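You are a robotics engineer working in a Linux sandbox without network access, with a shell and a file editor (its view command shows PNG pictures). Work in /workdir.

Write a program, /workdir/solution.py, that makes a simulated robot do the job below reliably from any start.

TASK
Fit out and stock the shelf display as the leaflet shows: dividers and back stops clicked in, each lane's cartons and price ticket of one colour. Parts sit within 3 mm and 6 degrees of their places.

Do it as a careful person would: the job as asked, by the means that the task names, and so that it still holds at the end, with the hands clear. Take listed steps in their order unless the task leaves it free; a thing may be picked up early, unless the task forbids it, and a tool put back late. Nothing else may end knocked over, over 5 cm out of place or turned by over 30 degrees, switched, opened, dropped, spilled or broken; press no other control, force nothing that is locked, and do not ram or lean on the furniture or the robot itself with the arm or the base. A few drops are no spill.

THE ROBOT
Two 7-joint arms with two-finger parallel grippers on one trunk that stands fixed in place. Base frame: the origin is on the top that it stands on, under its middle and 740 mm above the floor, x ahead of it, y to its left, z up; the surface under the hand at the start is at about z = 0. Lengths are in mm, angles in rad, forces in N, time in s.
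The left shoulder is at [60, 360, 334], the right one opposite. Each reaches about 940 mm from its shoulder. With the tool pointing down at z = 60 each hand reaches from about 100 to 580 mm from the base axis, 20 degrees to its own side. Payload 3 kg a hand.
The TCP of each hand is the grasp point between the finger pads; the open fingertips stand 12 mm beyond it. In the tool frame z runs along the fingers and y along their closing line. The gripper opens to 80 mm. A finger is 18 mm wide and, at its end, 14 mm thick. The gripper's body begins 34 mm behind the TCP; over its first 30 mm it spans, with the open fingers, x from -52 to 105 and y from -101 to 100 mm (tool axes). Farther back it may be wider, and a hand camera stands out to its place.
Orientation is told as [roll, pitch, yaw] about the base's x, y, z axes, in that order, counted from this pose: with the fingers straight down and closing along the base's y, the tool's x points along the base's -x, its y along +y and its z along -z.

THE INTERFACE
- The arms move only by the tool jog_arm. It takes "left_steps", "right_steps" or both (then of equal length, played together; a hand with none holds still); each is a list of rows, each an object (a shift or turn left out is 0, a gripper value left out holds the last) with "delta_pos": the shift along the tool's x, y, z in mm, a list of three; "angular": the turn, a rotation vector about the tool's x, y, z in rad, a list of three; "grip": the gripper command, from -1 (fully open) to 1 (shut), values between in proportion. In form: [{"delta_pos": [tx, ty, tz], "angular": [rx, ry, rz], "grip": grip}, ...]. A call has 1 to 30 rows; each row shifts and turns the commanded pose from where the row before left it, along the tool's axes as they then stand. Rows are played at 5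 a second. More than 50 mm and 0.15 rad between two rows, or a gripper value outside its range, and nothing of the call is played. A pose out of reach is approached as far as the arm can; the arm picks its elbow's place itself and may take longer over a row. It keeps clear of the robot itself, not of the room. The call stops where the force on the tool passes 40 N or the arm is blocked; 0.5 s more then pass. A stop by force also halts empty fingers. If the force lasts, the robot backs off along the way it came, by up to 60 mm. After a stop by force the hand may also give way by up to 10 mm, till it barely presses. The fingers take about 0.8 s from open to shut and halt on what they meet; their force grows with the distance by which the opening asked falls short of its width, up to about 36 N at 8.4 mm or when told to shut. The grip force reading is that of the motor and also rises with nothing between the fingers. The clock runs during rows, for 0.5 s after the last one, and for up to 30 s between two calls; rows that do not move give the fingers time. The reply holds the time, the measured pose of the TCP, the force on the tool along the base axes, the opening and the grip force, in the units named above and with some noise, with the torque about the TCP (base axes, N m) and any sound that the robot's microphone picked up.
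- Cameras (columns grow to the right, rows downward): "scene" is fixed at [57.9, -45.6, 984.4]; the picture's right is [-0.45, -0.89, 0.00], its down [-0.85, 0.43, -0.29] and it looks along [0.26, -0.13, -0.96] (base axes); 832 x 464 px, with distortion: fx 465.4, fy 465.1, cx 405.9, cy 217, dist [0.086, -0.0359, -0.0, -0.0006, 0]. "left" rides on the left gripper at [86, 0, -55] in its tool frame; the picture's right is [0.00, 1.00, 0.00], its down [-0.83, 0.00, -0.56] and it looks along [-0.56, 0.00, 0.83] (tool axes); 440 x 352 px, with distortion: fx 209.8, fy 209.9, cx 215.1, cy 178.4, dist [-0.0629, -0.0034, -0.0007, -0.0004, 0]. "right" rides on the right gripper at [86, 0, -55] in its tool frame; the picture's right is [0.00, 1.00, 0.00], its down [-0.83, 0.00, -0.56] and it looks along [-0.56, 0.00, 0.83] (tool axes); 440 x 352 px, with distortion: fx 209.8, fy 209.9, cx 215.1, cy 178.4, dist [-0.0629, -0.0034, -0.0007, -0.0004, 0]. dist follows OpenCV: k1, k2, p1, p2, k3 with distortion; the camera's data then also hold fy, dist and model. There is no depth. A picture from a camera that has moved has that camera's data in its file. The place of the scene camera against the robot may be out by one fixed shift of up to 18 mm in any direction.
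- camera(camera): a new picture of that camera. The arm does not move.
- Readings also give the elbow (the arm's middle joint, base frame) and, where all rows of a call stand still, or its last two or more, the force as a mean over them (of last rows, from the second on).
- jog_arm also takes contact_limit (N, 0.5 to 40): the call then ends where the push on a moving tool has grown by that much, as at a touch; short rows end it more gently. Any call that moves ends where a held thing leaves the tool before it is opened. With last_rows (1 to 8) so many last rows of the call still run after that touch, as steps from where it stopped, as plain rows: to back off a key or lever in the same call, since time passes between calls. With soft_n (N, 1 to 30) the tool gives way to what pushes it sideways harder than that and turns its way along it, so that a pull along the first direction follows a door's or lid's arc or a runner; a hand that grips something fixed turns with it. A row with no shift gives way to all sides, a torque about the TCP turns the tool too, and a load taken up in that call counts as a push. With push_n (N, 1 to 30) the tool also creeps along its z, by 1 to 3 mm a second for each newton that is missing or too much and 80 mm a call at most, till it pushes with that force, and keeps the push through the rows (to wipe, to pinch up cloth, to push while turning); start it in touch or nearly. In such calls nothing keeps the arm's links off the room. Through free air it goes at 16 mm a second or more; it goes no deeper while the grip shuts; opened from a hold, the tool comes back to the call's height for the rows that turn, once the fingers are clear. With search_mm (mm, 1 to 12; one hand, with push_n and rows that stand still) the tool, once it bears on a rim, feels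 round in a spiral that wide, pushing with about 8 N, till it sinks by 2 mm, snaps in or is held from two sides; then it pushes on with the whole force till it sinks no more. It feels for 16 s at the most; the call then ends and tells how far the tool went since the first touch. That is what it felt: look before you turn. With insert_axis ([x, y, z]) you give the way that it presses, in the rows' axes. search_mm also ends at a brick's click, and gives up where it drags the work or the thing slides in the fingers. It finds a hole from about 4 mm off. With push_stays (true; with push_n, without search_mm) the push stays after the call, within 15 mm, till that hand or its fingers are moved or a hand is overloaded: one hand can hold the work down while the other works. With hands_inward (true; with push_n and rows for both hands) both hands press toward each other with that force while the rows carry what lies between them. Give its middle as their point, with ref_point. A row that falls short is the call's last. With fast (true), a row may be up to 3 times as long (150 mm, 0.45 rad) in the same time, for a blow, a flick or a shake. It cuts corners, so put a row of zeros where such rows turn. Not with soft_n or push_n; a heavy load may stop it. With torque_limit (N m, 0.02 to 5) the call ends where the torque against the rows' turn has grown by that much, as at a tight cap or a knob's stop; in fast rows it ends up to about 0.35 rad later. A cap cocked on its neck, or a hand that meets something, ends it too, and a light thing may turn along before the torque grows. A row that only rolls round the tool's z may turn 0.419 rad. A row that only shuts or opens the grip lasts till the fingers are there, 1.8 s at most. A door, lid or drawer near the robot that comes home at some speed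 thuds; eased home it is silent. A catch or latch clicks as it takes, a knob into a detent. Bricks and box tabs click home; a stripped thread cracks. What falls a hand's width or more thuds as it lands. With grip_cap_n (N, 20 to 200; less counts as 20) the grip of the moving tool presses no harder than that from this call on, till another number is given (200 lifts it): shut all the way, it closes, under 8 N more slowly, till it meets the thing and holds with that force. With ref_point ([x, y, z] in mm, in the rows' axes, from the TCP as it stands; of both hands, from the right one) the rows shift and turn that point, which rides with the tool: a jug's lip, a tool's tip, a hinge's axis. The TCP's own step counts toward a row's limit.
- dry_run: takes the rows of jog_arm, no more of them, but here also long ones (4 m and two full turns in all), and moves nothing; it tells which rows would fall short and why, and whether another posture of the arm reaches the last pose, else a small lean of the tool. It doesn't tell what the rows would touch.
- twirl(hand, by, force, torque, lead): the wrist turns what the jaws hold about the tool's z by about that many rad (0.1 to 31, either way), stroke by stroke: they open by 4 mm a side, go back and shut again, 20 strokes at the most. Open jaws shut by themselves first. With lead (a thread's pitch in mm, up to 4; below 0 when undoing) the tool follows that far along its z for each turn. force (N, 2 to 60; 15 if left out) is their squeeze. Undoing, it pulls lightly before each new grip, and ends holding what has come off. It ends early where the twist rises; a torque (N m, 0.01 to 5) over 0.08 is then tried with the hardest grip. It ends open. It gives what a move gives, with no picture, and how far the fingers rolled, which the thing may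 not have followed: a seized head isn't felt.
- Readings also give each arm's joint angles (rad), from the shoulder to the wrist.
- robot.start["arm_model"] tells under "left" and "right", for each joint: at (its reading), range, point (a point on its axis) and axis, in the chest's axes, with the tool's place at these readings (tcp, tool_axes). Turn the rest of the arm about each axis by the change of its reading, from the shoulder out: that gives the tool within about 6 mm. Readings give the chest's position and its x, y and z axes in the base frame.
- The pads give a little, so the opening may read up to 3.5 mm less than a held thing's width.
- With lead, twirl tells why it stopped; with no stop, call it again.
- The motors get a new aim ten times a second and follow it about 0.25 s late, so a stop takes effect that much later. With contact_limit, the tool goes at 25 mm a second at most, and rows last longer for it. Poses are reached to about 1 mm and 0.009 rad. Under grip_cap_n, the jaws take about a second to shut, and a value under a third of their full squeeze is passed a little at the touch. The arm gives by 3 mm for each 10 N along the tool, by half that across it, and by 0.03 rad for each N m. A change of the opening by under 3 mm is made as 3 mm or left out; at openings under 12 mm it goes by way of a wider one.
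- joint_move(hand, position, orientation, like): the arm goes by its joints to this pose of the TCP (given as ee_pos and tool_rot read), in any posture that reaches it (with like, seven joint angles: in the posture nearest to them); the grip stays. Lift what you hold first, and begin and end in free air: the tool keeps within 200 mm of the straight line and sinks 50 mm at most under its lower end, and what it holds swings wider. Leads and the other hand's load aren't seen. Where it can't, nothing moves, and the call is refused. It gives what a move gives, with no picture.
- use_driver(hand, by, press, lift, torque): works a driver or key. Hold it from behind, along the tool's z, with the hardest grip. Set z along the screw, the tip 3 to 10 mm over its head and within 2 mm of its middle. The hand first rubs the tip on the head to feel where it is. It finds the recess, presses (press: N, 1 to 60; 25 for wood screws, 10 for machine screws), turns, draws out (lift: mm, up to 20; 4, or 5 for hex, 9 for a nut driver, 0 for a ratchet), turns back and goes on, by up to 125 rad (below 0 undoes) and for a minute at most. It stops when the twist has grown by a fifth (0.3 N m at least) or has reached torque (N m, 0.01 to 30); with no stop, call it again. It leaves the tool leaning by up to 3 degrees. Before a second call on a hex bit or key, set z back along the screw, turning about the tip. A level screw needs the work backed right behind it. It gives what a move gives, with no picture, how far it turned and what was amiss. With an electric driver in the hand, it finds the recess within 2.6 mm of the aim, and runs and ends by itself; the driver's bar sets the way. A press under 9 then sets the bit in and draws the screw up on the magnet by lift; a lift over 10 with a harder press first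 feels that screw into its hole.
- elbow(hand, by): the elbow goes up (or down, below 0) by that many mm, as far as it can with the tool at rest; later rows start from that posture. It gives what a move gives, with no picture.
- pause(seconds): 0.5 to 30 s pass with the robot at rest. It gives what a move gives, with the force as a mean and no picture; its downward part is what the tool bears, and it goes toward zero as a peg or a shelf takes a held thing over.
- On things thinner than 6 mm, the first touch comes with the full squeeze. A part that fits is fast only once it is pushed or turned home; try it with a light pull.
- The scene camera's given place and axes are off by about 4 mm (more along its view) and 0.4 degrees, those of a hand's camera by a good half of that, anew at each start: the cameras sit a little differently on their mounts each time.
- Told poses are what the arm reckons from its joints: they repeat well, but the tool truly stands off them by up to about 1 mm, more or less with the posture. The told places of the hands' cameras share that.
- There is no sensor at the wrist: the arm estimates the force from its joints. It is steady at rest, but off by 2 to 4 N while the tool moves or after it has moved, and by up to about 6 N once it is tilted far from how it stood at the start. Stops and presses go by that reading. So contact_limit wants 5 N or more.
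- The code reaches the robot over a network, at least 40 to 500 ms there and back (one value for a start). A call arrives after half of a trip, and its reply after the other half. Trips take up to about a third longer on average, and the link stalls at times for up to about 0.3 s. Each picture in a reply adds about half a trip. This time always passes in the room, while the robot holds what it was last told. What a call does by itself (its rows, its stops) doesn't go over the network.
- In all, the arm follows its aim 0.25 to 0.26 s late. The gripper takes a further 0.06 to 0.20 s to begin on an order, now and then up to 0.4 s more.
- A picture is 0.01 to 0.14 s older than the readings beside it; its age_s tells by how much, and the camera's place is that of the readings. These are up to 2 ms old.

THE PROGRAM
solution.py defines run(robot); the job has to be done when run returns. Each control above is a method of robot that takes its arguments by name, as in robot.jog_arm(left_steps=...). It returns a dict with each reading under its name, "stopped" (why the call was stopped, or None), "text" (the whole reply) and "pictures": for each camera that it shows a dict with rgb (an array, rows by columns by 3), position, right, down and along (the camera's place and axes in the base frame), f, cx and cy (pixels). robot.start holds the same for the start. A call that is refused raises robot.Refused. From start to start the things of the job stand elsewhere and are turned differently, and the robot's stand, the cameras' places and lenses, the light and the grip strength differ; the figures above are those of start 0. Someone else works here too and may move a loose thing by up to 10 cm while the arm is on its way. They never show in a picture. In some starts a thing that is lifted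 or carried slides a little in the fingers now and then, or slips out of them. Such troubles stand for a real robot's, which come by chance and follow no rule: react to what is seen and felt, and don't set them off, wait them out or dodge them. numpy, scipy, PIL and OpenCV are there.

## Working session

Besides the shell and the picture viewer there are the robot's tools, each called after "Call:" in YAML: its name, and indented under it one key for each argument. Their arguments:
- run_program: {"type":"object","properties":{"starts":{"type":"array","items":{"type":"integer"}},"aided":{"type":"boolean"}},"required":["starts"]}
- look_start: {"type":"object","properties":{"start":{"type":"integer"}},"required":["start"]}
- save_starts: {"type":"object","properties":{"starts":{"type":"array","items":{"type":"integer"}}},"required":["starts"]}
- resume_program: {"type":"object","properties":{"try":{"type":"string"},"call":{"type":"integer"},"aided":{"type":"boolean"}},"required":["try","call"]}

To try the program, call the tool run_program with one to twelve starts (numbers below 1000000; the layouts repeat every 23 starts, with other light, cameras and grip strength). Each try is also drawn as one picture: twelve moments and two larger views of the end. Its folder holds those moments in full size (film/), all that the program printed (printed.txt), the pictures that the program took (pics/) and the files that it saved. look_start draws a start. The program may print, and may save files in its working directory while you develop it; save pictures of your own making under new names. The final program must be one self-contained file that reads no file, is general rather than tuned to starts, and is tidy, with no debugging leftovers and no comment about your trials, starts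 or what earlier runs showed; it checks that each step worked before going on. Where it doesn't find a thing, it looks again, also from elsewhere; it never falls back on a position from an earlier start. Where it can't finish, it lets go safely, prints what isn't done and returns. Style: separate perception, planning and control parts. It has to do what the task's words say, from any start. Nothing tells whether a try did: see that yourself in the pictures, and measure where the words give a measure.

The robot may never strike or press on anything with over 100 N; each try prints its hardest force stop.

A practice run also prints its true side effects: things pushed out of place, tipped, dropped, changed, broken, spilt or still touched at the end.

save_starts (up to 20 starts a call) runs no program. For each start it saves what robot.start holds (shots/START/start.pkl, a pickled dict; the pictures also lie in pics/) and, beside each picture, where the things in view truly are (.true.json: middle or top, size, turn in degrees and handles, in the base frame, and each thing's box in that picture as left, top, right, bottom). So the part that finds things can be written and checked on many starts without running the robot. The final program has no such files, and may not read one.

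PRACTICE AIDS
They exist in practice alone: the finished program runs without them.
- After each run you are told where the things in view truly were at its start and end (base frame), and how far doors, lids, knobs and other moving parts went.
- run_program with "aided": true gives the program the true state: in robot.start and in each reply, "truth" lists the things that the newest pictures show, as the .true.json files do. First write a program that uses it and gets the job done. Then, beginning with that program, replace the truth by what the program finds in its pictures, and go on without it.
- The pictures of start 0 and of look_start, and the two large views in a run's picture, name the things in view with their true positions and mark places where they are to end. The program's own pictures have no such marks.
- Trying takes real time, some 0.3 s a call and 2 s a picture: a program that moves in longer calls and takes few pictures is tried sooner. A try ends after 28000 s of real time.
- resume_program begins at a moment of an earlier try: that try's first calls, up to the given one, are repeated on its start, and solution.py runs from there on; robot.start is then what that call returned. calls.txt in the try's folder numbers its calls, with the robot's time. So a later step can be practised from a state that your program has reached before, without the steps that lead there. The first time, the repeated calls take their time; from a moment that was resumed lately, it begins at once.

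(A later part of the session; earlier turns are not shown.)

View /workdir/runs/051_start96/film.png

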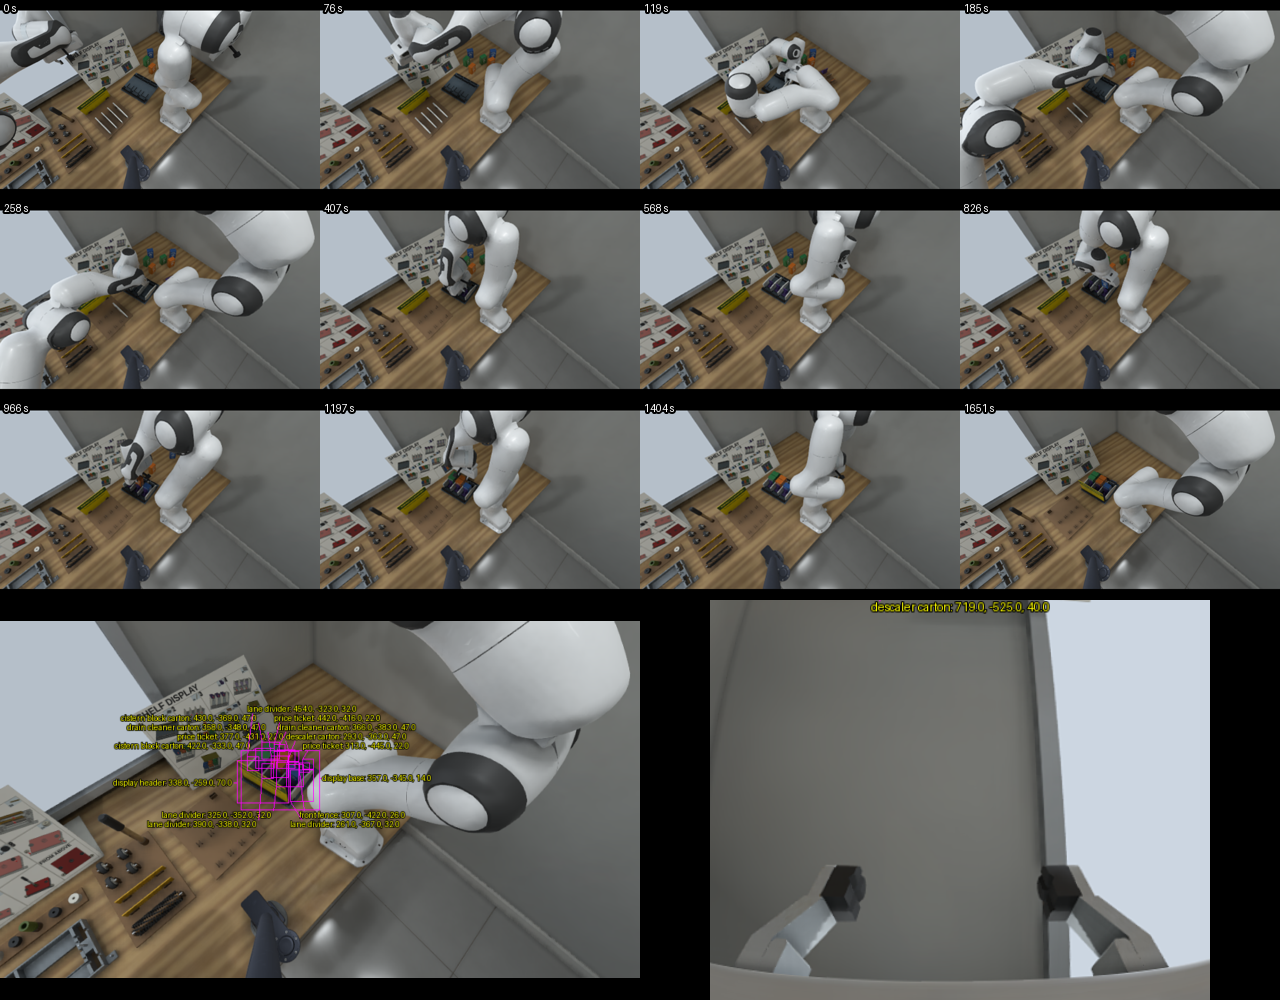

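```bash
cd /workdir && cat dev/load.py dev/plan.py; cat src/g_grasps.py
```

```text
import glob,pickle,sys,time,json
_src=''.join(open(f).read() for f in sorted(glob.glob('/workdir/src/*.py')))
open('/tmp/_all.py','w').write(_src)
exec(compile(_src,'/tmp/_all.py','exec'))
np.set_printoptions(precision=2,suppress=True,linewidth=170)
def rundir(run): return glob.glob(f'/workdir/runs/{run:03d}_*')[0] if isinstance(run,int) else f'/workdir/runs/{run[0]:03d}_start{run[1]}'
def log(run): return pickle.load(open(rundir(run)+'/log.pkl','rb'))
def startof(run): return int(rundir(run).split('start')[-1].split('_')[0])
def shots(run):
    S=pickle.load(open(rundir(run)+'/shots.pkl','rb'))
    for s in S:
        if s['rgb'].ndim<3: s['rgb']=cv2.imdecode(s['rgb'],1)
    return S
def start(s): return pickle.load(open(f'/workdir/shots/{s}/start.pkl','rb'))
def toolof(rd,h): return pose(rd[h+'_ee_pos'],Rotation.from_euler('xyz',rd[h+'_tool_rot']).as_matrix()@TOOL_DOWN)
class _R: pass
def rigof(st):
    r=_R(); r.start=st; return Rig(r)
def viewsof(run,calib=True,S=None,ncal=10):
    S=shots(run) if S is None else S
    if isinstance(run,int) and run<10: g=rigof(start(startof(run)))
    else: g=rigof({**S[0]['read'],'pictures':{'left':S[0],'right':S[1]}})
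    V=[]
    for s in S:
        if s['cam']=='scene': continue
        g.reply=s['read']; v=g.view(s['cam'],s); v.truth=s['truth']; v.tag=s.get('tag'); v.call=s.get('call'); V.append(v)
    if calib:
        for h in HANDS:
            W=[v for v in V[:ncal] if v.hand==h and v.opening>60]
            if W: g.mount[h]=rough_mount(W[0],g.told_mount[h])
        g.mount=calibrate([v for v in V[:ncal] if v.opening>60],g.mount,[])
        for v in V: v.mount_at(g.mount[v.hand])
    return g,V
def save(ims,cols,name='/tmp/v.png'):
    ims=list(ims)
    H=max(i.shape[0] for i in ims);W=max(i.shape[1] for i in ims)
    ims=[np.pad(i,((0,H-i.shape[0]),(0,W-i.shape[1]),(0,0))) for i in ims]
    while len(ims)%cols: ims.append(np.zeros_like(ims[0]))
    cv2.imwrite(name,np.vstack([np.hstack(ims[i:i+cols]) for i in range(0,len(ims),cols)])[:,:,::-1])
def draw(v,trs=(),sc=3,crop=None,gain=1.3,text=None):
    im=cv2.resize((np.clip(v.rgb/255*gain,0,1)**.8*255).astype(np.uint8),None,fx=sc,fy=sc,interpolation=cv2.INTER_CUBIC)
    for t in trs:
        for p,m in zip(t.pixel,t.matched()):
            cv2.circle(im,tuple(np.round(((p+.5)*sc-.5)*16).astype(int)),16 if sc>1.5 else 8,(0,255,0) if m>.4 else (255,0,0),-1,cv2.LINE_AA,4)
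    if crop: im=im[int(max(crop[2],0)*sc):int(crop[3]*sc),int(max(crop[0],0)*sc):int(crop[1]*sc)]
    im=np.ascontiguousarray(im[::-1,::-1])
    if text is not None: cv2.putText(im,str(text),(4,16),0,.5,(255,255,0),1,cv2.LINE_AA)
    return im
def P(T): return None if T is None else np.array([*T[:3,3],np.degrees(yaw_of(T)),np.degrees(np.arccos(min(T[2,2],1)))]).round(1)
def D(T): return np.array([*T[:3,3],*np.degrees(rotvec_of(T[:3,:3]))]).round(2)
def layout(n):
    d=pickle.load(open(f'/workdir/dev/lay/{n}.pkl','rb')); W=Workplace(); K={k.name:k for k in (DIVIDER,STOP,FENCE,CARTON,TICKET,HEADER)}
    W.__dict__.update(_boards(d)); W.parts=[Part(K[k],c,T) for k,c,T in d['parts']]; return W
def _boards(d):
    d=dict(d); B={b.name:b for b in (BASE,RACK,TRAY)}
    if 'boards' in d:
        for k in ('boards','homes'): d[k]={B[n]:T for n,T in d[k].items()}
    else:
        d['boards']={b:d.pop(n) for n,b in B.items()}; d['homes']=dict(d['boards']); d.pop('base_home',None)
    return d
def filled(W,seats):
    for seat in seats:
        W=W.without(W.candidates(seat)[:1]); W.parts.append(Part(seat.kind,seat.colour(W.lanes),W.base@seat.pose,seat))
    return W
KINDS={k.name:k for k in (DIVIDER,STOP,FENCE,CARTON,TICKET,HEADER)}
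def states(run): return pickle.load(open(rundir(run)+'/states.pkl','rb'))
def placeof(state):
    W=Workplace(); d=_boards(state['place'])
    for key in('parts','lost'): d[key]=[Part(KINDS[k],c,T,None if s is None else SEATS[s]) for k,c,T,s in d[key]]
    W.__dict__.update(d); return W
class Run:
    """lazy views of a traced run, by call number"""
    def __init__(s,run):
        s.S=pickle.load(open(rundir(run)+'/shots.pkl','rb')); s.st=states(run); s.by={x['call']:x for x in s.S[2:]}
        a=[dict(x,rgb=cv2.imdecode(x['rgb'],1)) for x in s.S[:2]]
        s.rig=rigof({**a[0]['read'],'pictures':{'left':a[0],'right':a[1]}}); s.rig.mount=s.st[min(s.st)]['mount']; s.first=a
        s.trace=open(rundir(run)+'/trace.txt').read().split('\n')
    def view(s,call):
        x=s.by[call]; s.rig.reply=x['read']; v=s.rig.view(x['cam'],dict(x,rgb=cv2.imdecode(x['rgb'],1))); v.truth=x['truth']; v.call=call; return v
    def calls(s,a,b): return [c for c in s.by if a<=c<=b]
    def place(s,call): return placeof(s.st[max(k for k in s.st if k<=call)])
def truepose(t,kind): return pose(np.array(t['centre'])-kind.middle,rot_z(np.radians(t['yaw'])))
def overlay(v,part,where,others=Boxes(),**k):
    return draw(v,[Traces(v,part.edges.at(where),others+part.kind.boxes.at(where),3)],**k)
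TN={'divider':'divider','back stop':'stop','fence':'fence','carton':'carton','ticket':'ticket','header':'header'}
def case(name):
    d=pickle.load(open(f'/workdir/dev/cases/{name}.pkl','rb'))
    a=[dict(x,rgb=cv2.imdecode(x['rgb'],1)) for x in d['first']]
    rig=rigof({**a[0]['read'],'pictures':{'left':a[0],'right':a[1]}}); rig.mount=d['state']['mount']; V=[]
    for x in d['shots']:
        rig.reply=x['read']; v=rig.view(x['cam'],dict(x,rgb=cv2.imdecode(x['rgb'],1))); v.call=x['call']; V.append(v)
    W=placeof(d['state']); odd=[]
    for t in d['truth'].values():
        ks=[k for k,v in TN.items() if v in t['name']]
        if ks and t['centre'][2]<130 and min([np.linalg.norm(p.middle()-t['centre']) for p in W.parts if p.kind.name==ks[0]] or [999])>6: odd.append((KINDS[ks[0]],np.array(t['centre']),t['tilt'],t['yaw']))
    return W,V,d['point'],odd,list(d['truth'].values())
def cropat(v,pt,r=45,sc=3,trs=(),text=None):
    c=np.clip(v.pixels(np.array(pt,float)),r,np.array(v.rgb.shape[1::-1])-r).astype(int)
    return draw(v,trs,sc=sc,crop=(c[0]-r,c[0]+r,c[1]-r,c[1]+r),text=text)
def planview(W,text='',sc=.5):
    im=np.full((int(900*sc),int(1250*sc),3),245,np.uint8)
    def px(p): return np.stack([(550-p[...,1])*sc,(780-p[...,0])*sc],-1)
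    def put(B,col,fill=True):
        for c in B.corners():
            h=cv2.convexHull(px(c).round().astype(np.int32)); cv2.fillConvexPoly(im,h,col) if fill else cv2.polylines(im,[h],True,col,1)
    put(W.room()[1:3],(120,120,120)); put(W.room()[3:],(200,200,200)); put(FOOT_ROOM,(210,210,255)); put(TRUNK[:1],(150,150,200))
    for h,T in W.boards.items(): put(h.plate.at(T),(190,170,130))
    put(BASE_BOXES[:1].at(W.base),(160,160,160)); put(Boxes.spanning((-100,100,-90,-86,0,9)).at(W.base),(255,0,0))
    C={'blue':(40,80,220),'orange':(240,130,20),'green':(30,160,50),'white':(255,255,255),'purple':(150,40,170),'yellow':(230,210,0)}
    for p in W.parts: put(p.boxes(),C[p.colour]); put(p.boxes()[:1],(0,0,0),False)
    cv2.putText(im,str(text),(5,20),0,.7,(255,0,0),2); return im


# =============================================================================
# PLANNING: grasps, and how a hand gets to a part or to its place
# =============================================================================

HEADROOM = 32.0  # how far a travelling hand or load stays above the parts
TAKING_PLAY, LEAST_PLAY = 2.5, 1.2  # between an open finger and a part: to take it, and at the very least
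OUT_OF_REACH_COST = 20.0
TIP_ROOM = 0.7  # between the fingertips and what a flat part lies on
NUDGE = 1.2  # how far an opening finger may push a part in the next lane
# Ways up from a grasp: the heading from the line away from the shoulder, the length along it, and the tool's outward lean.
SLANTS = [(0, 0, 0), (0, 70, 0), (0, 60, -0.35), (0, 70, 0.35), (0, 100, -0.6), (0, 130, 0.6), (np.pi, 70, 0),
          *[(turn, length, lean) for length, lean in ((70, 0), (70, -0.4), (140, 0)) for turn in (1.3, -1.3)]]


@dataclass(eq=False)
class Grasp:
    """The tool's pose in a part's frame, the part's width there, and its `span` if it stands askew between the pads.

    Only a firm grasp puts a part into its seat."""
    tool: np.ndarray
    width: float
    span: float
    cost: float
    firm: bool


def pinching_tool(tip, closing, along):
    return pose(np.array(tip) - FINGER_REACH * along, np.column_stack([np.cross(closing, along), closing, along]))


def pinches(kind, axis, width, tips, leans, cost=0.0, toward=-Z, skew=0.0, firm=True):
    """Grasps with the fingertips at these points, leaning about their closing line by some degrees from a direction.

    Those that leave the pads too little to hold, or bring the palm against the part, are left out."""
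    found = []
    for tip, lean, closing in itertools.product(tips, np.radians(leans), (axis, -axis)):
        tool = pinching_tool(tip, closing, rot_of(lean * axis) @ toward)
        pads = [apply(tool, PAD_POINTS + side * (width / 2 - 0.5) * Y) for side in (-1, 1)]
        held = min((kind.boxes.distance(pad).min(1) < 0).sum() for pad in pads)
        if held >= 15 and PALM.at(tool).gap(kind.boxes) > 2:
            tool = pose(turn=rot_z(skew)) @ tool
            span = 2 * np.abs(kind.boxes.at(inverse(tool)).corners()[..., 1]).max() if skew else width
            found.append(Grasp(tool, width, span, cost + abs(lean) + 25 / held, firm))
    return found


def both_ways(*values):
    return sorted({side * value for value in values for side in (-1, 1)}, key=abs)


def flat_pinches(kind, axis, width, spot, normal):
    """Grasps of a flat part's edges, for when it lies on either face."""
    depth = kind.size @ normal / 2 - TIP_ROOM
    return [grasp for side in (-1, 1) for grasp in
            pinches(kind, axis, width, [spot - side * depth * normal], [0], toward=-side * normal, firm=False)]


def divider_grasps(kind):
    """The farther from its middle a divider is pressed, the less surely it clicks."""
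    leans = both_ways(0, 15, 30, 40)
    return (pinches(kind, X, 7, [(0, 7, 31)], leans) + pinches(kind, X, 7, [(0, 14, 31), (0, -4, 30)], leans, 0.6)
            + pinches(kind, X, 7, [(0, 21, 32), (0, -14, 27)], leans, 3.0) + pinches(kind, X, 7, [(0, 28, 33)], leans, 6.0)
            + pinches(kind, X, 7, [(0, 58, 34), (0, -45, 20)], both_ways(0, 10, 25), 1.0, firm=False)
            + flat_pinches(kind, Z, 50, np.array([0, 55, 25]), X))


def stop_grasps(kind):
    return (pinches(kind, Y, 4, [(0, -15, 42)], both_ways(0, 15, 30, 45))
            + pinches(kind, Y, 4, [(x, -15, 46) for x in (-9, 0, 9)], both_ways(0, 15, 30), 0.8)
            + pinches(kind, X, 36, [(0, y, 50) for y in (-20, -15, -10)], both_ways(0, 20), 1.0, firm=False)
            + pinches(kind, X, 36, [(0, y, 3) for y in (-4, 4, 9)], both_ways(0, 15, 30), toward=-Y, firm=False)
            + pinches(kind, X, 36, [(0, -9.3, 7.7)], [45], 1.0, toward=-Y, firm=False)
            + pinches(kind, X, 36, [(0, -2, 9)], (50, 30, 10, -10, -30), toward=Y, firm=False)
            + pinches(kind, Z, 6, [(x, 5, 3) for x in (-12.5, 12.5)], both_ways(0, 15, 30, 45), 0.8, toward=-Y, firm=False)
            + [grasp for side in (-1, 1) for axis, width, y, z in ((Z, 6, 7, 3), (Y, 4, -15, 48)) for grasp in
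               pinches(kind, axis, width, [(6 * side, y, z)], both_ways(0, 15), toward=-side * X, firm=False)])


def fence_grasps(kind):
    leans = both_ways(0, 8, 15, 30, 45)
    return (pinches(kind, Y, 3, [(0, 0, 21), (0, 0, 27)], leans)
            + pinches(kind, Y, 3, [(x, 0, 25) for x in (-13, 13)], leans, 0.6)
            + pinches(kind, X, 44, [(0, 0, 24)], leans)
            + pinches(kind, X, 44, [(0, y, 30) for y in (-5, 0, 5)], leans, 0.4)
            + flat_pinches(kind, X, 44, np.array([0, 0, 10]), Y))


def carton_grasps(kind):
    leans = both_ways(0, 8, 15, 30, 45, 60)
    return (pinches(kind, X, 50, [(0, 0, 54)], leans) + pinches(kind, X, 50, [(0, 0, 61)], leans, 0.2)
            + pinches(kind, X, 50, [(0, 0, 67)], leans, 0.6) + pinches(kind, X, 50, [(0, 0, 72.7)], leans, 1.0)
            + pinches(kind, X, 50, [(0, y, z) for y, z in ((-8, 68), (8, 68), (-9, 75), (9, 75))], leans, 1.2)
            + pinches(kind, Y, 34, [(0, 0, 62)], leans, 0.2) + pinches(kind, Y, 34, [(0, 0, 69)], leans, 0.8)
            + pinches(kind, Y, 34, [(x, 0, 64) for x in (-15, 15)], leans, 0.7))


def ticket_grasps(kind):
    leans = both_ways(0, 4, 8, 14, 22, 30, 40, 50, 58)
    return (pinches(kind, X, 48, [(0, 0, 16), (0, 0, 22)], leans)
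            + pinches(kind, X, 48, [(0, y, z) for y in (-4, 4) for z in (17, 22)], leans, 0.5)
            + pinches(kind, Y, 3, [(0, 0, 16)], both_ways(0, 15, 30))
            + flat_pinches(kind, X, 48, np.array([0, 0, 6]), Y))


def clip_grasps(kind):
    return pinches(kind, Y, 10, [(0, 0, 1.5)], [0]) + pinches(kind, X, 26, [(0, 0, 1.5)], [0], 0.3)


GRASPS = {DIVIDER: divider_grasps(DIVIDER), STOP: stop_grasps(STOP), FENCE: fence_grasps(FENCE),
          CARTON: carton_grasps(CARTON), TICKET: ticket_grasps(TICKET),
          HEADER: pinches(HEADER, Y, 4, [(0, 0, 106)], both_ways(0, 15, 30)),
          **{kind: pinches(kind, Y, kind.size[1], [(0, 0, max(1.5, kind.size[2] - 14))], [0]) for kind, _ in BASE.handles},
          **{kind: clip_grasps(kind) for kind, _ in TRAY.handles}}


def rough_grasps(kind, where, around, play=TAKING_PLAY):
    """Grasps that go by how a part happens to lie, some as deep as the fingers get; they free it from a tight spot."""
    def deepest(top, lean):
        along, fingers, depth = rot_of(np.radians(lean) * axis) @ toward, finger_boxes(width + 2 * play), 0.0
        for more in 13 / 2 ** np.arange(6):
            tool = pinching_tool(top + (depth + more) * toward + TIP_ROOM * down, axis, along)
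            depth += more * (fingers.at(tool).gap(around) > 0)
        return depth

    down, around, found = -where[2, :3], around.at(inverse(where)), []
    around = around[around.distance(kind.middle) < kind.size.max() / 2 + 60]
    points = np.vstack([kind.skin[0], *kind.boxes.corners()]) - kind.middle
    for axis, width in zip(np.eye(3), kind.size):
        if width < FULL_OPENING - 10 and abs(axis @ down) < 0.85:
            toward = unit(down - (axis @ down) * axis)
            across = np.cross(axis, toward)
            for share, lean in itertools.product(both_ways(0, 0.3, 0.6, 0.9), both_ways(0, 12, 25, 40, 55)):
                aside = share * (points @ across).max()
                level = (points @ toward)[np.abs(points @ across - aside) < 9].min(initial=(points @ toward).max())
                top = kind.middle + level * toward + aside * across
                tips = [top + depth * toward for depth in np.unique(np.minimum((7, 14, 26), deepest(top, lean))) if depth]
                found += pinches(kind, axis, width, tips, [lean], 1 + abs(share), toward, firm=False)
    return found + (skew_grasps(kind) if kind is CARTON and is_upright(where) else [])


@functools.cache
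def skew_grasps(kind):
    """Grasps of a standing block's opposite corners, which may turn it square; the pads have to reach past both."""
    found = []
    for axis, width, skews in ((X, 50, (10, 20, 28, 31, 34)), (Y, 34, (10, 20, 24, 26, 27, 28, 29, 30))):
        for skew, lean in itertools.product(both_ways(*skews), both_ways(25, 45, 50, 55)):
            needed = (0.3 if axis is X else 0.8) * max(abs(skew) - 20, 0)
            for depth in np.arange(needed, -1, -1.6):
                tip = 54 * Z + depth * np.sign(lean) * np.cross(Z, axis)
                found += pinches(kind, axis, width, [tip], [lean], 2.5 + abs(skew) / 60 + 0.6 * (needed - depth),
                                 skew=np.radians(skew), firm=False)
    return found


def touches(part):
    """Grasps of no width, in which the shut fingers bear on a part's body: on its middle, or toward one of its edges."""
    body, found = part.boxes(), []
    *sides, top = (body.axes[0] * body.half[0]).T[np.abs(body.axes[0][2]).argsort()]
    spots = [(0.0, top)] + list(itertools.product(both_ways(0.7), sides))
    for (share, side), yaw, lean in itertools.product(spots, np.arange(12) * np.pi / 6, both_ways(0, 0.3, 0.45, 0.6, 0.85)):
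        spot = body.middle[0] + np.sign(top[2]) * top + share * side
        tool = pose(spot, rot_z(yaw) @ rot_y(lean) @ TOOL_DOWN) @ pose((9 * np.sign(lean), 0, -FINGER_REACH))
        if hand_boxes(0).at(shifted(tool, 6 * Z)).gap(body) > 0.5:
            found.append(Grasp(inverse(part.pose) @ tool, 0, 0, abs(lean) + 2 * abs(share), False))
    return found


@dataclass
class Access:
    """How a hand gets down to a grasp: tool poses from over the `height` on, and postures for the first of them."""
    hand: str
    grasp: Grasp
    opening: float
    height: float
    tools: list
    joints: np.ndarray
    costs: np.ndarray

    @property
    def cost(self):
        return self.costs[0]


class Station:
    """A pose at which a part can be taken or left, with what stands round it.

    `rim` is the height of the socket or clip there, and `cost` that of the part's further way."""

    def __init__(self, place, part, where, cost=0.0, seat=None, rim=0.0):
        self.part, self.where, self.cost, self.seat, self.rim = part, where, cost, seat, rim
        self.board = place.board_under(apply(where, part.kind.middle))
        self.on_board = inverse(place.boards[self.board]) @ where if self.board else None
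        self.room = place.room()
        self.fine = self.room + place.things([part]) + FOOT_ROOM
        beside = [other for other in place.parts if other.seat and other.kind is part.kind and not part.kind.clicks]
        self.snug = (self.room + place.things([part] + beside) + FOOT_ROOM
                     + Boxes.joined(other.boxes() for other in beside).grown(-NUDGE * X))
        self.coarse = self.room + place.things([part], fine=False)
        self.spaces = {hand: Space(hand, self.coarse, PARKED) for hand in HANDS}
        self.failures = Counter(hand for hand, spot in place.out_of_reach if np.linalg.norm(spot - where[:3, 3]) < 20)
        self.play = LEAST_PLAY if self.board is BASE and where is part.pose and part in place.parts else TAKING_PLAY
        self.finger_room = functools.cache(self._finger_room)
        self.postures = functools.cache(self._postures)
        self.access = functools.cache(self._access)

    def rough_grasps(self, most=160):
        """A fair choice of the rough grasps that a hand can get to here."""
        found = np.random.default_rng(0).permutation(rough_grasps(self.part.kind, self.where, self.snug, self.play))
        return list(itertools.islice((grasp for grasp in found
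                                      if any(self.least_cost(hand, grasp, True) < np.inf for hand in HANDS)), most))

    def fits(self, grasp, taking):
        return (grasp.firm or not self.seat) and self.finger_room(grasp)[0] >= grasp.span + 2 * self.play * taking

    def _finger_room(self, grasp):
        """The widest useful opening that fits there, and what the tightness costs."""
        tool = self.where @ grasp.tool
        palm_room = PALM.at(tool).gap(self.fine) if tool[2, 2] < -0.45 else 0
        if palm_room > 2:
            tool = tool if grasp.firm else shifted(tool, Z)
            for play, room in ((7, 1.5), (5, 1.5), (3.5, 1.5), (TAKING_PLAY, 1), (1.6, 0), (LEAST_PLAY, 0)):
                opening = min(grasp.span + 2 * play, FULL_OPENING)
                nudges = play == LEAST_PLAY
                if finger_boxes(opening).at(tool).gap(self.snug if nudges else self.fine) > room:
                    return opening, 1.0 / play + nudges + 1.5 * np.exp(-palm_room / 4)
        return 0.0, np.inf

    def _postures(self, hand, grasp):
        return self.spaces[hand].rated_postures([self.where @ grasp.tool], near_work=True)

    def least_cost(self, hand, grasp, taking):
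        """A cost that the access with this hand and grasp will not fall below."""
        if not self.fits(grasp, taking):
            return np.inf
        tightness = self.finger_room(grasp)[1]
        return tightness + self.postures(hand, grasp)[1].min(initial=np.inf) + OUT_OF_REACH_COST * self.failures[hand]

    def _ways_up(self, hand, grasp, opening):
        """Chains of tool poses: straight up, or else slanting off, as near the arm's own foot or at full stretch."""
        tool = self.where @ grasp.tool
        body = hand_boxes(opening) + self.part.kind.boxes.at(inverse(grasp.tool))
        outward = unit((tool[:3, 3] - SHOULDER[hand]) * (1, 1, 0))
        for (turn, length, lean), height in itertools.product(SLANTS, (TALLEST_PART, TALLEST_LOOSE)):
            top = moved(tool, np.concatenate([length * rot_z(turn) @ outward, lean * np.cross(Z, outward)]))
            top = shifted(top, (height + HEADROOM - body.at(top).corners()[..., 2].min()) * Z)
            lows = [[shifted(tool, low * Z)] for low in (35, 55, 85) if low < top[2, 3] - tool[2, 3]]
            detour = 0.003 * length + abs(lean) + 0.8 * (height < TALLEST_PART)
            yield height, [[tool, *low, top] for low in (lows if length else [[]])], detour

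    def _is_free(self, tools, grasp, opening):
        load = self.part.kind.boxes.at(inverse(grasp.tool))
        for tool in spaced(tools, 15)[1:]:
            aside = np.linalg.norm(tool[:2, 3] - tools[0][:2, 3]) > 1
            if (PALM.at(tool).gap(self.fine) < 2 + 3 * aside
                    or finger_boxes(opening).at(tool).gap(self.snug) < 4 * aside
                    or load.at(tool).gap(self.coarse if aside else self.room) < 1 + 5 * aside):
                return False
        return hand_boxes(opening).at(tools[-1]).gap(self.fine) > 15

    def _access(self, hand, grasp):
        opening, tightness = self.finger_room(grasp)
        start, least = self.postures(hand, grasp)
        found, extra = [], tightness + OUT_OF_REACH_COST * self.failures[hand]
        for height, chains, detour in self._ways_up(hand, grasp, opening):
            for tools in chains:
                joints, costs = self.spaces[hand].rated_postures(spaced(tools, 50), near_work=True, start=start[:30:2])
                if not len(joints):
                    break
                if self._is_free(tools, grasp, opening):
                    found.append(Access(hand, grasp, opening, height, tools[::-1], joints, costs + extra + detour))
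                    break
            if found and (found[-1].cost < least[0] + extra + 1.2 or len(found) > 2):
                break
        return min(found, key=lambda access: access.cost, default=None)
```

```bash
cd /workdir && for s in 95 101 99; do echo == $s; dev/sb.sh 51 $s 70; done; cat runs/051_*/printed.txt
```

```text
== 95

95 ! divider slipped out of the fingers
115 = divider [272 261 8 -84 0] 
196 ! right arm was stopped (right hand): the held thing left the tool
196 ! divider slipped out of the fingers
208 = divider [346 189 16 -16 83] 
228 ! divider needs another way down
241 CARRY divider [430 -497 3 -90 90] HO
352 ! back stop needs another way down x5
503 ! fence is not seen to stand as it was put
527 ! fence is not seen where it was
541 = green carton [410 -321 -3 59 0] 
541 = green carton [402 -240 -2 104 0] 
558 ! fence needs another way down
568 ! fence did not go home
572 ! fence needs another way down
609 = divider [399 -85 7 -20 0] 
609 = fence [346 -133 7 159 0] 
609 = green carton [402 -238 0 105 0] 
609 = fence [284 -110 7 159 0] 
831 ! orange carton needs another way down
887 ! blue ticket needs another way down
893 ! base is not seen where it was
922 ! blue ticket is not seen to stand as it was put
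936 = green ticket [173 -233 8 -86 0] 
987 ! green ticket needs another way down
1011 ! orange ticket is not seen where it was x2
1059 ! orange ticket needs another way down
1064 ! base is not seen where it was x4
1156 ! orange ticket is not seen to stand as it was put
1188 ! orange ticket needs another way down
1223 = green carton [366 -77 7 -20 0] unseated 
1242 ! green carton slipped out of the fingers
1255 = green carton [460 -232 0 159 0] 
1273 ! green carton slipped out of the fingers
1286 = green carton [438 -238 17 -10 90] 
1397 ! header needs another way down
1411 ! header is not seen to stand as it was put
== 101

226 ! right hand was stopped on its way down x2
259 ! back stop needs another way down
276 CARRY back stop [254 -689 25 -156 90] HO
533 ! orange carton slipped out of the fingers
534 ! right arm was stopped (right hand): the held thing left the tool
545 = orange carton [555 -724 17 31 90] 
617 ! blue carton needs another way down
782 ! blue ticket needs another way down
917 ! right arm finds no free way x2
959 ! header slipped out of the fingers
976 = fence [295 -249 12 -85 14] unseated 
976 = header [392 -42 8 -90 0] 
1019 SEARCH []
1032 = fence [295 -242 7 -85 0] 
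== 99

180 CARRY back stop [296 -316 25 -172 90] HO
220 ! back stop needs another way down
300 CARRY back stop [416 -2 17 90 90] HO
882 ! header slipped out of the fingers
891 = header [382 165 8 97 5] 
909 ! left arm was stopped (left hand): the held thing left the tool
909 ! header slipped out of the fingers
920 = fence [240 -66 12 87 14] unseated 
920 = header [389 -139 7 -89 0] 
938 = fence [239 -75 7 -89 0] 
real 2371 cpu 358 sim 2006 calls 939 setbacks 1 open 0 mem 268
real 2616 cpu 378 sim 2329 calls 1049 setbacks 10 open 0 mem 277
real 2119 cpu 261 sim 1759 calls 941 setbacks 2 open 0 mem 749
real 2103 cpu 279 sim 1703 calls 889 setbacks 0 open 0 mem 286
real 2305 cpu 296 sim 2033 calls 904 setbacks 3 open 0 mem 269
real 3685 cpu 598 sim 3306 calls 1441 setbacks 32 open 0 mem 271
real 2077 cpu 292 sim 1651 calls 762 setbacks 2 open 1 mem 269
real 2094 cpu 295 sim 1641 calls 829 setbacks 0 open 0 mem 281
real 1972 cpu 291 sim 1555 calls 823 setbacks 0 open 0 mem 268
real 2341 cpu 365 sim 2026 calls 940 setbacks 4 open 0 mem 321
```

```bash
cd /workdir && cat > /tmp/a96.py <<'E'
exec(open('dev/load.py').read())
R=Run((51,96)); W=R.place(575)
print('leaflet',P(W.leaflet),'ahead',W.ahead,'right',W.right)
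part=[p for p in W.parts if p.kind is CARTON and p.pose[0,3]>700][0]
print(P(part.pose))
print(LEAFLET_BOXES.corners().min((0,1)),LEAFLET_BOXES.corners().max((0,1)))
ims=[planview(W,sc=.7)]
for c in R.calls(560,575)[:3]: ims.append(draw(R.view(c),sc=2,text=c))
save(ims,2)
st=Station(W,part,part.pose)
G=GRASPS[CARTON]+rough_grasps(CARTON,part.pose,st.snug)
ok=[g for g in G if st.fits(g,True)]
print(len(G),len(ok))
for g in ok[:40]:
    print(g.width,(part.pose@g.tool)[:3,2].round(2),[st.least_cost(h,g,True) for h in HANDS], st.access('right',g) is not None)
E
python3 /tmp/a96.py
```

```text
leaflet [ 529.2 -281.5    0.   -89.6    0. ] ahead 744.0 right -896.0
[ 718.8 -527.     0.    52.7    0. ]
[-212.     -1.73   -6.  ] [212.   215.   260.81]Traceback (most recent call last):
  File "/tmp/a96.py", line 7, in <module>
    ims=[planview(W,sc=.7)]
         ^^^^^^^^
NameError: name 'planview' is not defined
```

View /tmp/v.png

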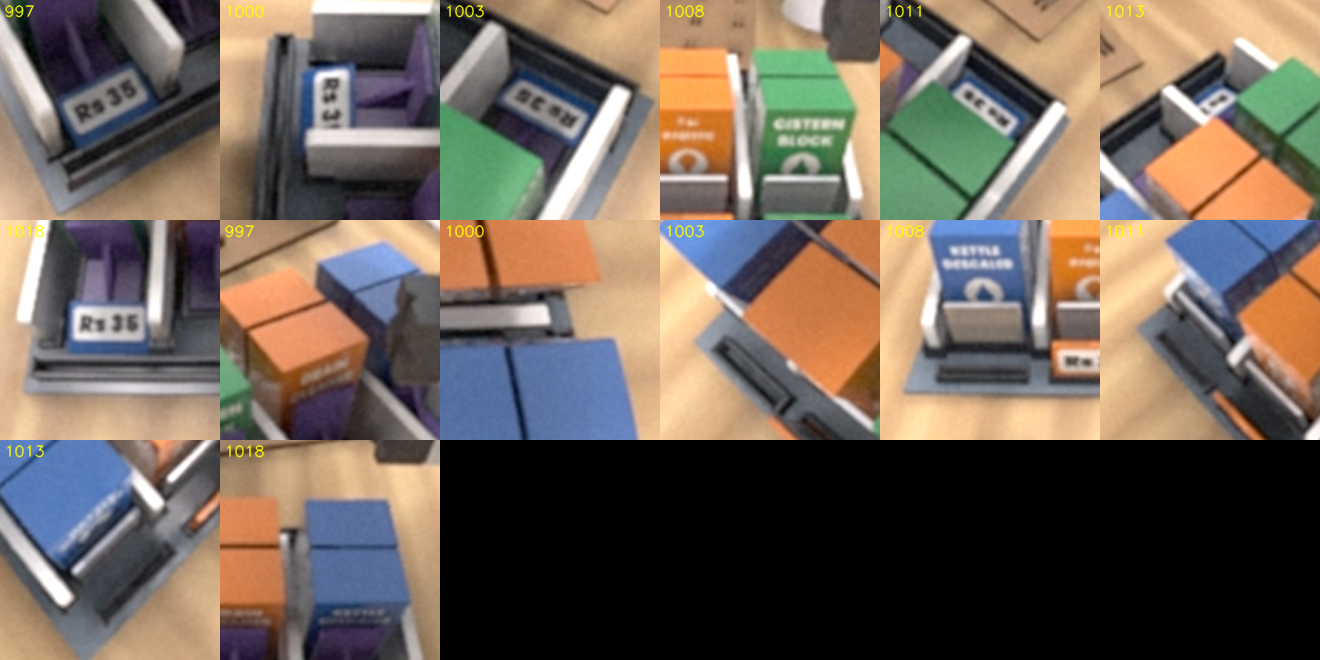

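```bash
cd /workdir && sed -i "1a exec(open('dev/plan.py').read())" /tmp/a96.py && python3 /tmp/a96.py
```

```text
leaflet [ 529.2 -281.5    0.   -89.6    0. ] ahead 744.0 right -896.0
[ 718.8 -527.     0.    52.7    0. ]
[-212.     -1.73   -6.  ] [212.   215.   260.81]
1670 0
```

View /tmp/v.png

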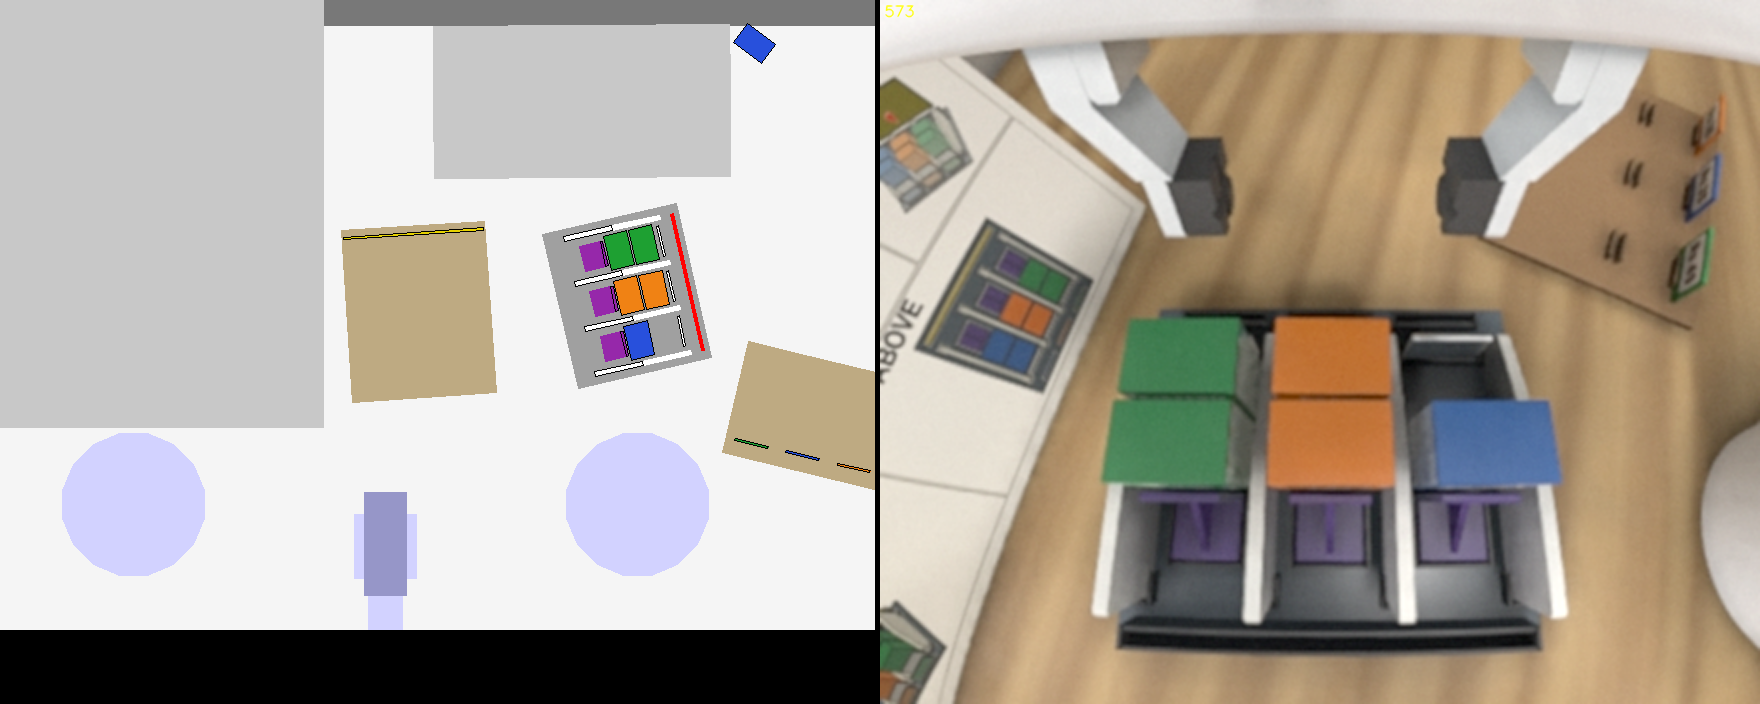

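```bash
cd /workdir && W=150 dev/tx.sh 51 95 335 400 | cut -c1-150 | head -70; echo ....; W=150 dev/tx.sh 51 95 490 612 | head -80
```

```text
 336 719.9 CARRY back stop [285.3 -226.5 8 -87.2 0.] -> [384 -41.5 7 -20.2 0.] seat cost 1.0
 take left c0.7 w4 o18.0 tip[0 -15 42.] lean0 n2 h140 q[0.9 0.4 0.4 1.9 -0.2 0.9 -0.2]
 leave left c0.2 w4 o18.0 tip[0 -15 42.] lean0 n2 h140 q[0.7 0.1 0.2 2.3 -0 0.8 0.6]
 340 724.0 locate5 back stop [285.3 -226.5] [1.3 1.1 0 0 0 0.1] m0.48 n202 t1.0 v1 
 340 724.0 locate5 back stop [285.3 -226.5] [1.3 1.1 0 0 0 0.1] m0.48 n202 t1.0 v1 
 342 731.2 locate3 back stop [286.4 -227.7] [-1.7 0.3 0 0 0 0.5] m0.39 n198 t1.0 v1 
 342 731.2 locate3 back stop [286.4 -227.7] [-1.6 0.1 0 0 0 0.1] m0.40 n400 t1.0 v2 
 346 737.4 shut 3.4 28.0 [-1.3 -0.1 1.5] 
 352 747.3 held [-0 0.4 0.5 0.1 -0.1 0.3] [0.5, 0.49, 0.39, 0.48] 
 352 747.3 base [1.3 -0.6 -2.8 0 0 0.5] m0.71 n1397
 352 747.3 SETBACK the back stop needs another way down
 352 747.3 RELEAVE [385 -41.9 7 -19.7 0.] left c0.2 w4 o18.0 tip[0 -15 42.] lean0 n2 h140 q[0.6 0.1 0.3 2.3 -0 0.8 0.6]
 355 751.1 held [-0 0.1 0.2 0.1 -0.1 0.1] [0.5, 0.47, 0.41, 0.5] 
 355 751.1 base [0.3 -0.1 -3.2 0 0 0.1] m0.74 n1339
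 357 759.4 held [-0.1 -0.1 -0 0.1 -0 -0.] [0.41, 0.35, 0.33, 0.4] 
 357 759.4 base [-0.9 2.2 -1 0 0 0.] m0.31 n767
 360 763.6 ins [-0.6 -0.6 7.9] [0.5 -0.1 1.7] 
 361 765.3 ins [-0.3 -1.2 5.2] [-0.2 0.1 1.4] row 5 (left hand): touch 
 362 776.3 ins [-3.4 -4 1.2] [-0.3 0.2 1.] {'push_n': 10, 'search_mm': 3} row 10 (left hand): it sank and bears again, or is held from two sides; the 
 363 777.5 ins [-2.4 -2 1.6] [-6.4 -1 1.9] 
 364 780.3 ins [-1.1 -2.1 -0.4] [-6 3 16.5] {'push_n': 18} ['heard: snap']
 368 784.4 review back stop* [385 -39.5] [-0.8 -2.1 0 0 0 -0.2] m0.33 n99 t1.0 v1 
 370 790.1 CARRY back stop [289.5 -301.7 8 -86.6 0.] -> [322.9 -17.4 7 -19.6 0.] seat cost 1.4
 take left c1.0 w4 o18.0 tip[0 -15 42.] lean0 n2 h140 q[0.6 0.7 0.8 1.5 -0.6 1.1 0.]
 leave left c0.3 w4 o18.0 tip[0 -15 42.] lean0 n2 h140 q[0.6 -0.1 0.4 2.5 0 0.8 0.6]
 374 794.6 locate5 back stop [289.5 -301.7] [0.9 0.8 0 0 0 -1.1] m0.45 n202 t1.0 v1 
 374 794.6 locate5 back stop [289.5 -301.7] [0.9 0.8 0 0 0 -1.1] m0.45 n202 t1.0 v1 
 376 801.9 locate3 back stop [290.4 -302.5] [-1.4 -0.2 0 0 0 -0.] m0.43 n198 t1.0 v1 
 376 801.9 locate3 back stop [290.4 -302.5] [-1.3 -0.1 0 0 0 0.2] m0.42 n400 t1.0 v2 
 380 807.9 shut 3.4 28.2 [-0.3 0 2.1] 
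 387 819.3 held [0.4 0.5 0.5 0.1 0.1 0.2] [0.46, 0.43, 0.35, 0.39] 
 387 819.3 base [0.8 -2.4 -2.9 0 0 -0.1] m0.69 n1850
 387 819.3 SETBACK the back stop needs another way down
 387 819.3 RELEAVE [322.9 -19.9 7 -19.7 0.] left c0.3 w4 o18.0 tip[1 -15 43.] lean0 n2 h140 q[0.6 -0.1 0.4 2.5 0 0.8 0.6]
 389 821.8 held [-0 0.1 0.1 0 -0 0.] [0.47, 0.45, 0.34, 0.43] 
 389 821.8 base [0.3 -0.2 -3.1 0 0 0.] m0.70 n1856
 389 821.8 SETBACK the back stop needs another way down
 389 821.8 RELEAVE [323.1 -20.2 7 -19.6 0.] left c0.3 w4 o18.0 tip[1 -16 43.] lean0 n2 h140 q[0.6 -0.1 0.4 2.5 0 0.8 0.6]
 391 824.4 held [-0 0 0.1 0.1 -0.1 0.] [0.47, 0.45, 0.26, 0.4] 
 391 824.4 base [-0.4 0.2 -3.2 0 0 -0.] m0.69 n1859
 391 824.4 SETBACK the back stop needs another way down
 391 824.4 RELEAVE [322.8 -19.9 7 -19.7 0.] left c0.3 w4 o18.0 tip[1 -16 43.] lean0 n2 h140 q[0.6 -0.1 0.4 2.5 0 0.8 0.6]
 393 827.0 held [-0 -0 0.1 0 -0.1 0.] [0.47, 0.45, 0.26, 0.4] 
 393 827.0 base [-0.1 -0 -3.1 0 0 -0.] m0.69 n1859
 393 827.0 SETBACK the back stop needs another way down
 393 827.0 RELEAVE [415 83 0 45 0.] left c0.4 w4 o18.0 tip[1 -16 43.] lean0 n2 h140 q[0.5 -0.1 0.2 2.5 0 0.8 1.4]
 396 831.6 held [1 0.1 1.1 -0 0.5 0.] [0.45, 0.47, 0.42, 0.33] 
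 399 841.1 held [0 0.1 0.2 -0 -0 0.] [0.46, 0.47, 0.4, 0.37] 
 400 842.9 ins [-0.2 0.2 2.7] [-1.7 -0.1 5.5] 
....
 491 1027.7 held [0.6 0.4 3 0 -1.2 -0.1] [0.71, 0.3, 0.26, 0.69] 
 491 1027.7 base [-0.1 1.3 -2.7 0 0 0.] m0.72 n1801
 493 1036.0 held [0 0.1 0 0.1 0.1 -0.1] [0.76, 0.43, 0.2, 0.76] 
 493 1036.0 base [-0.9 -2.1 -1.2 0 0 -0.3] m0.40 n870
 496 1040.4 ins [0.2 0.8 10.9] [-0.8 0.7 1.1] 
 497 1042.2 ins [0.4 1.1 7.9] [-0.2 0.8 1.2] row 5 (left hand): touch 
 498 1048.1 ins [-0.1 -2.5 -0.9] [-1.1 0.9 2.6] {'push_n': 8, 'search_mm': 3} row 10 (left hand): it sank and bears again, or is held from two sides; 
 499 1049.1 ins [-0.4 -1.3 -1.2] [0.3 3.1 1.8] 
 503 1053.3 review fence* [349.9 -135.1] [-0.1 -2.8 0.6 -10.3 -2.4 4.] m0.73 n74 t0.0 v1 
 503 1053.3 SETBACK the fence is not seen to stand as it was put
 505 1058.9 LOOK AGAIN [350 -135 26.] []
 507 1064.0 PRINT refused 507 joint_move it found no way there; nothing moved [0 -0.9 0 2 0 1.2 0.]
 517 1082.3 UPDATE 3 [350 -135 26.]
 517 1082.3 base [0.2 0.5 -0.1 0 0 0.3] m0.77 n5516
 517 1082.3 rack [-0.7 -0 0.1 0 0 -0.1] m0.82 n87
 517 1082.3 tray [0.2 0.6 0.1 0 0 -0.1] m0.72 n759
 517 1082.3 CARRY fence [230.3 -380.6 8 -86.9 0.] -> [288.6 -112.3 7 160.4 0.] seat cost 5.5
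 take left c1.6 w44 o58.0 tip[0 0 30.] lean15 n2 h140 q[0.8 1.1 0.9 1 -0.5 1.3 -1.6]
 leave left c1.8 w44 o47.2 tip[0 0 30.] lean15 n2 h140 q[0.1 0.4 1.1 2.1 -0.6 1.2 -3.5]
 525 1107.4 locate5 fence [230.3 -380.6] [0.3 0.4 0 0 0 -0.2] m0.64 n84 t0.0 v1 
 525 1107.4 locate5 fence [230.3 -380.6] [0.3 0.4 0 0 0 -0.2] m0.64 n84 t0.0 v1 
 527 1114.8 locate3 fence [230.7 -380.9] [1.2 3.6 0 0 0 -6.2] m0.27 n95 t0.0 v1 
 527 1114.8 SETBACK the fence is not seen where it was
 529 1120.6 LOOK AGAIN [231 -381 27.] []
 541 1141.7 UPDATE 3 [231 -381 27.]
 541 1141.7 base [1.4 -1.2 -1.3 0 0 -0.2] m0.62 n1685
 541 1141.7 rack [0 0 0 0 0 0.] m0.00 n0
 541 1141.7 tray [1 1.1 -1.1 0 0 -0.4] m0.53 n1190
 541 1141.7 review orange ticket [182.9 -383.8] [-0.4 0.2 0 0 0 -0.6] m0.41 n316 t0.8 v3 
 541 1141.7 review green carton [410.4 -319.5] [-1.3 -0.9 -3.2 -0.3 0.2 -0.6] m0.69 n469 t1.0 v3 
 541 1141.7 review green carton [402.1 -238.5] [-1.8 -0.3 -2.9 -0.4 0.5 -0.7] m0.69 n364 t0.9 v3 
 541 1141.7 CHANGED green carton [410.5 -321 -3.2 59.4 0.4] 
 541 1141.7 CHANGED green carton [402.9 -240.1 -2.9 104.3 0.6] 
 541 1141.7 CARRY fence [230.8 -381.8 8 -88.1 0.] -> [289.2 -113.8 7 160.1 0.] seat cost 5.6
 take left c1.5 w44 o58.0 tip[0 5 30.] lean30 n2 h140 q[1.1 1 0.3 0.8 0.2 1.5 1.2]
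 leave left c0.6 w44 o51.0 tip[0 5 30.] lean30 n2 h140 q[0.6 0.4 0.7 1.9 -0.6 1.4 -0.4]
 545 1171.8 locate5 fence [230.8 -381.8] [-0.6 -2 0 0 0 0.4] m0.63 n84 t0.0 v1 
 545 1171.8 locate5 fence [230.8 -381.8] [-0.6 -2 0 0 0 0.4] m0.63 n84 t0.0 v1 
 547 1179.2 locate3 fence [228.9 -381.3] [-0.2 -1.5 0 0 0 0.7] m0.51 n95 t0.0 v1 
 547 1179.2 locate3 fence [228.9 -381.3] [-0.2 -1.4 0 0 0 0.5] m0.46 n190 t0.0 v2 
 551 1185.3 shut 42.9 27.9 [-1.9 -0.7 4.3] 
 558 1198.0 held [-3 0.3 3.1 -0.1 -0.8 -0.1] [0.86, 0.88, 0.28, 0.7] 
 558 1198.0 base [-0.6 2.2 -2.9 0 0 0.3] m0.58 n2168
 558 1198.0 SETBACK the fence needs another way down
 558 1198.0 RELEAVE [289.6 -111.6 7 160.4 0.] left c0.5 w44 o54.0 tip[0 4 35.] lean31 n2 h140 q[0.6 0.4 0.7 1.9 -0.6 1.4 -0.4]
 560 1200.6 held [-0.1 0 -0 -0 0.1 -0.] [0.89, 0.48, 0.33, 0.89] 
 560 1200.6 base [-0.1 0.5 -2.7 0 0 0.] m0.59 n2162
 562 1209.0 held [0 0 -0.2 0 0.3 -0.] [0.9, 0.48, 0.26, 0.9] 
 562 1209.0 base [0.3 1 -1.9 0 0 -0.] m0.43 n1375
 565 1213.6 ins [0.2 -0 11.1] [-1.3 0.5 -0.1] 
 566 1216.2 ins [0.2 0.3 -1.9] [-0.5 0.1 0.7] row 9 (left hand): touch 
 567 1233.6 ins [1.4 1.2 -2.2] [2.8 -1.2 7.9] {'push_n': 8, 'search_mm': 3} 
 568 1250.6 ins [3.7 5.9 -2.9] [-4.1 2.3 8.5] {'push_n': 10, 'search_mm': 3} 
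 568 1250.6 SETBACK the fence did not go home
 570 1256.4 RELEAVE [290.4 -110.2 7 160.4 0.] left c0.6 w44 o51.0 tip[0 4 34.] lean30 n2 h140 q[0.8 0.4 0.5 1.9 -0.5 1.4 -0.4]
 572 1257.4 held [1.2 0.3 1.5 0.1 0.3 -0.3] [0.83, 0.75, 0.24, 0.84] 
 572 1257.4 base [-2.4 -1.8 -2.7 0 0 -0.7] m0.58 n2186
 572 1257.4 SETBACK the fence needs another way down
 572 1257.4 RELEAVE [286.9 -110.9 7 159.8 0.] left c0.6 w44 o54.0 tip[1 6 35.] lean30 n2 h140 q[1 0.3 0.3 1.9 -0.4 1.4 -0.5]
 575 1261.2 held [-0.2 -0 0.2 0.1 0 -0.2] [0.85, 0.48, 0.2, 0.84] 
 575 1261.2 base [-0 -0.2 -2.9 0 0 -0.] m0.58 n2164
 577 1269.5 held [-0 0.1 -0.2 0.2 0.4 -0.1] [0.9, 0.57, 0.3, 0.9] 
 577 1269.5 base [-0.1 1.4 -1.6 0 0 0.] m0.40 n1401
 580 1273.8 ins [0.6 -0.3 11.2] [-1.3 0.8 0.3] 
 581 1276.4 ins [-0.2 0.8 -1.6] [-0.4 -0.1 0.9] row 9 (left hand): touch 
 582 1293.8 ins [0.1 0.1 -4.2] [-5.5 0.9 7.7] {'push_n': 8, 'search_mm': 3} 
 583 1308.1 ins [0.5 2.9 -4.] [-0.7 -0.1 1.1] {'push_n': 10, 'search_mm': 3} row 10 (left hand): it sank and bears again, or is held from two sides; t
 584 1309.2 ins [0.8 1.5 -3.8] [-3.5 -1.3 0.6] 
 588 1313.6 review fence* [287.3 -109.7] [2.1 1.2 -2 0.9 -0.5 -0.7] m0.95 n78 t0.0 v1 
 597 1331.3 LOOK AGAIN [309 -50 0.] []
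 609 1360.1 UPDATE 4 [309 -50 0.]
 609 1360.1 base [-1.9 -1.9 -1.5 0 0 -0.4] m0.61 n7173
 609 1360.1 rack [0.5 -0 -0.6 0 0 0.1] m0.69 n224
 609 1360.1 tray [-2.1 0.2 -0.7 0 0 0.2] m0.43 n665
 609 1360.1 review back stop* [257.1 4.3] [0.2 -0.5 0 0 0 -1.4] m0.49 n663 t1.0 v4 
 609 1360.1 review back stop* [380.6 -42.1] [0.2 -0.7 0 0 0 -1.5] m0.47 n642 t1.0 v4 
 609 1360.1 review green ticket [176.3 -232.4] [-0.2 0.3 0 0 0 -1.2] m0.45 n332 t0.9 v4 
 609 1360.1 review green carton [402.9 -240.1] [2.2 -0.1 2.3 -0.2 -0.7 0.8] m0.75 n385 t1.0 v4 
 609 1360.1 CHANGED divider [399.6 -85.5 7 -20.6 0.] 
 609 1360.1 CHANGED fence [346.2 -133.8 7 159.4 0.] 
```

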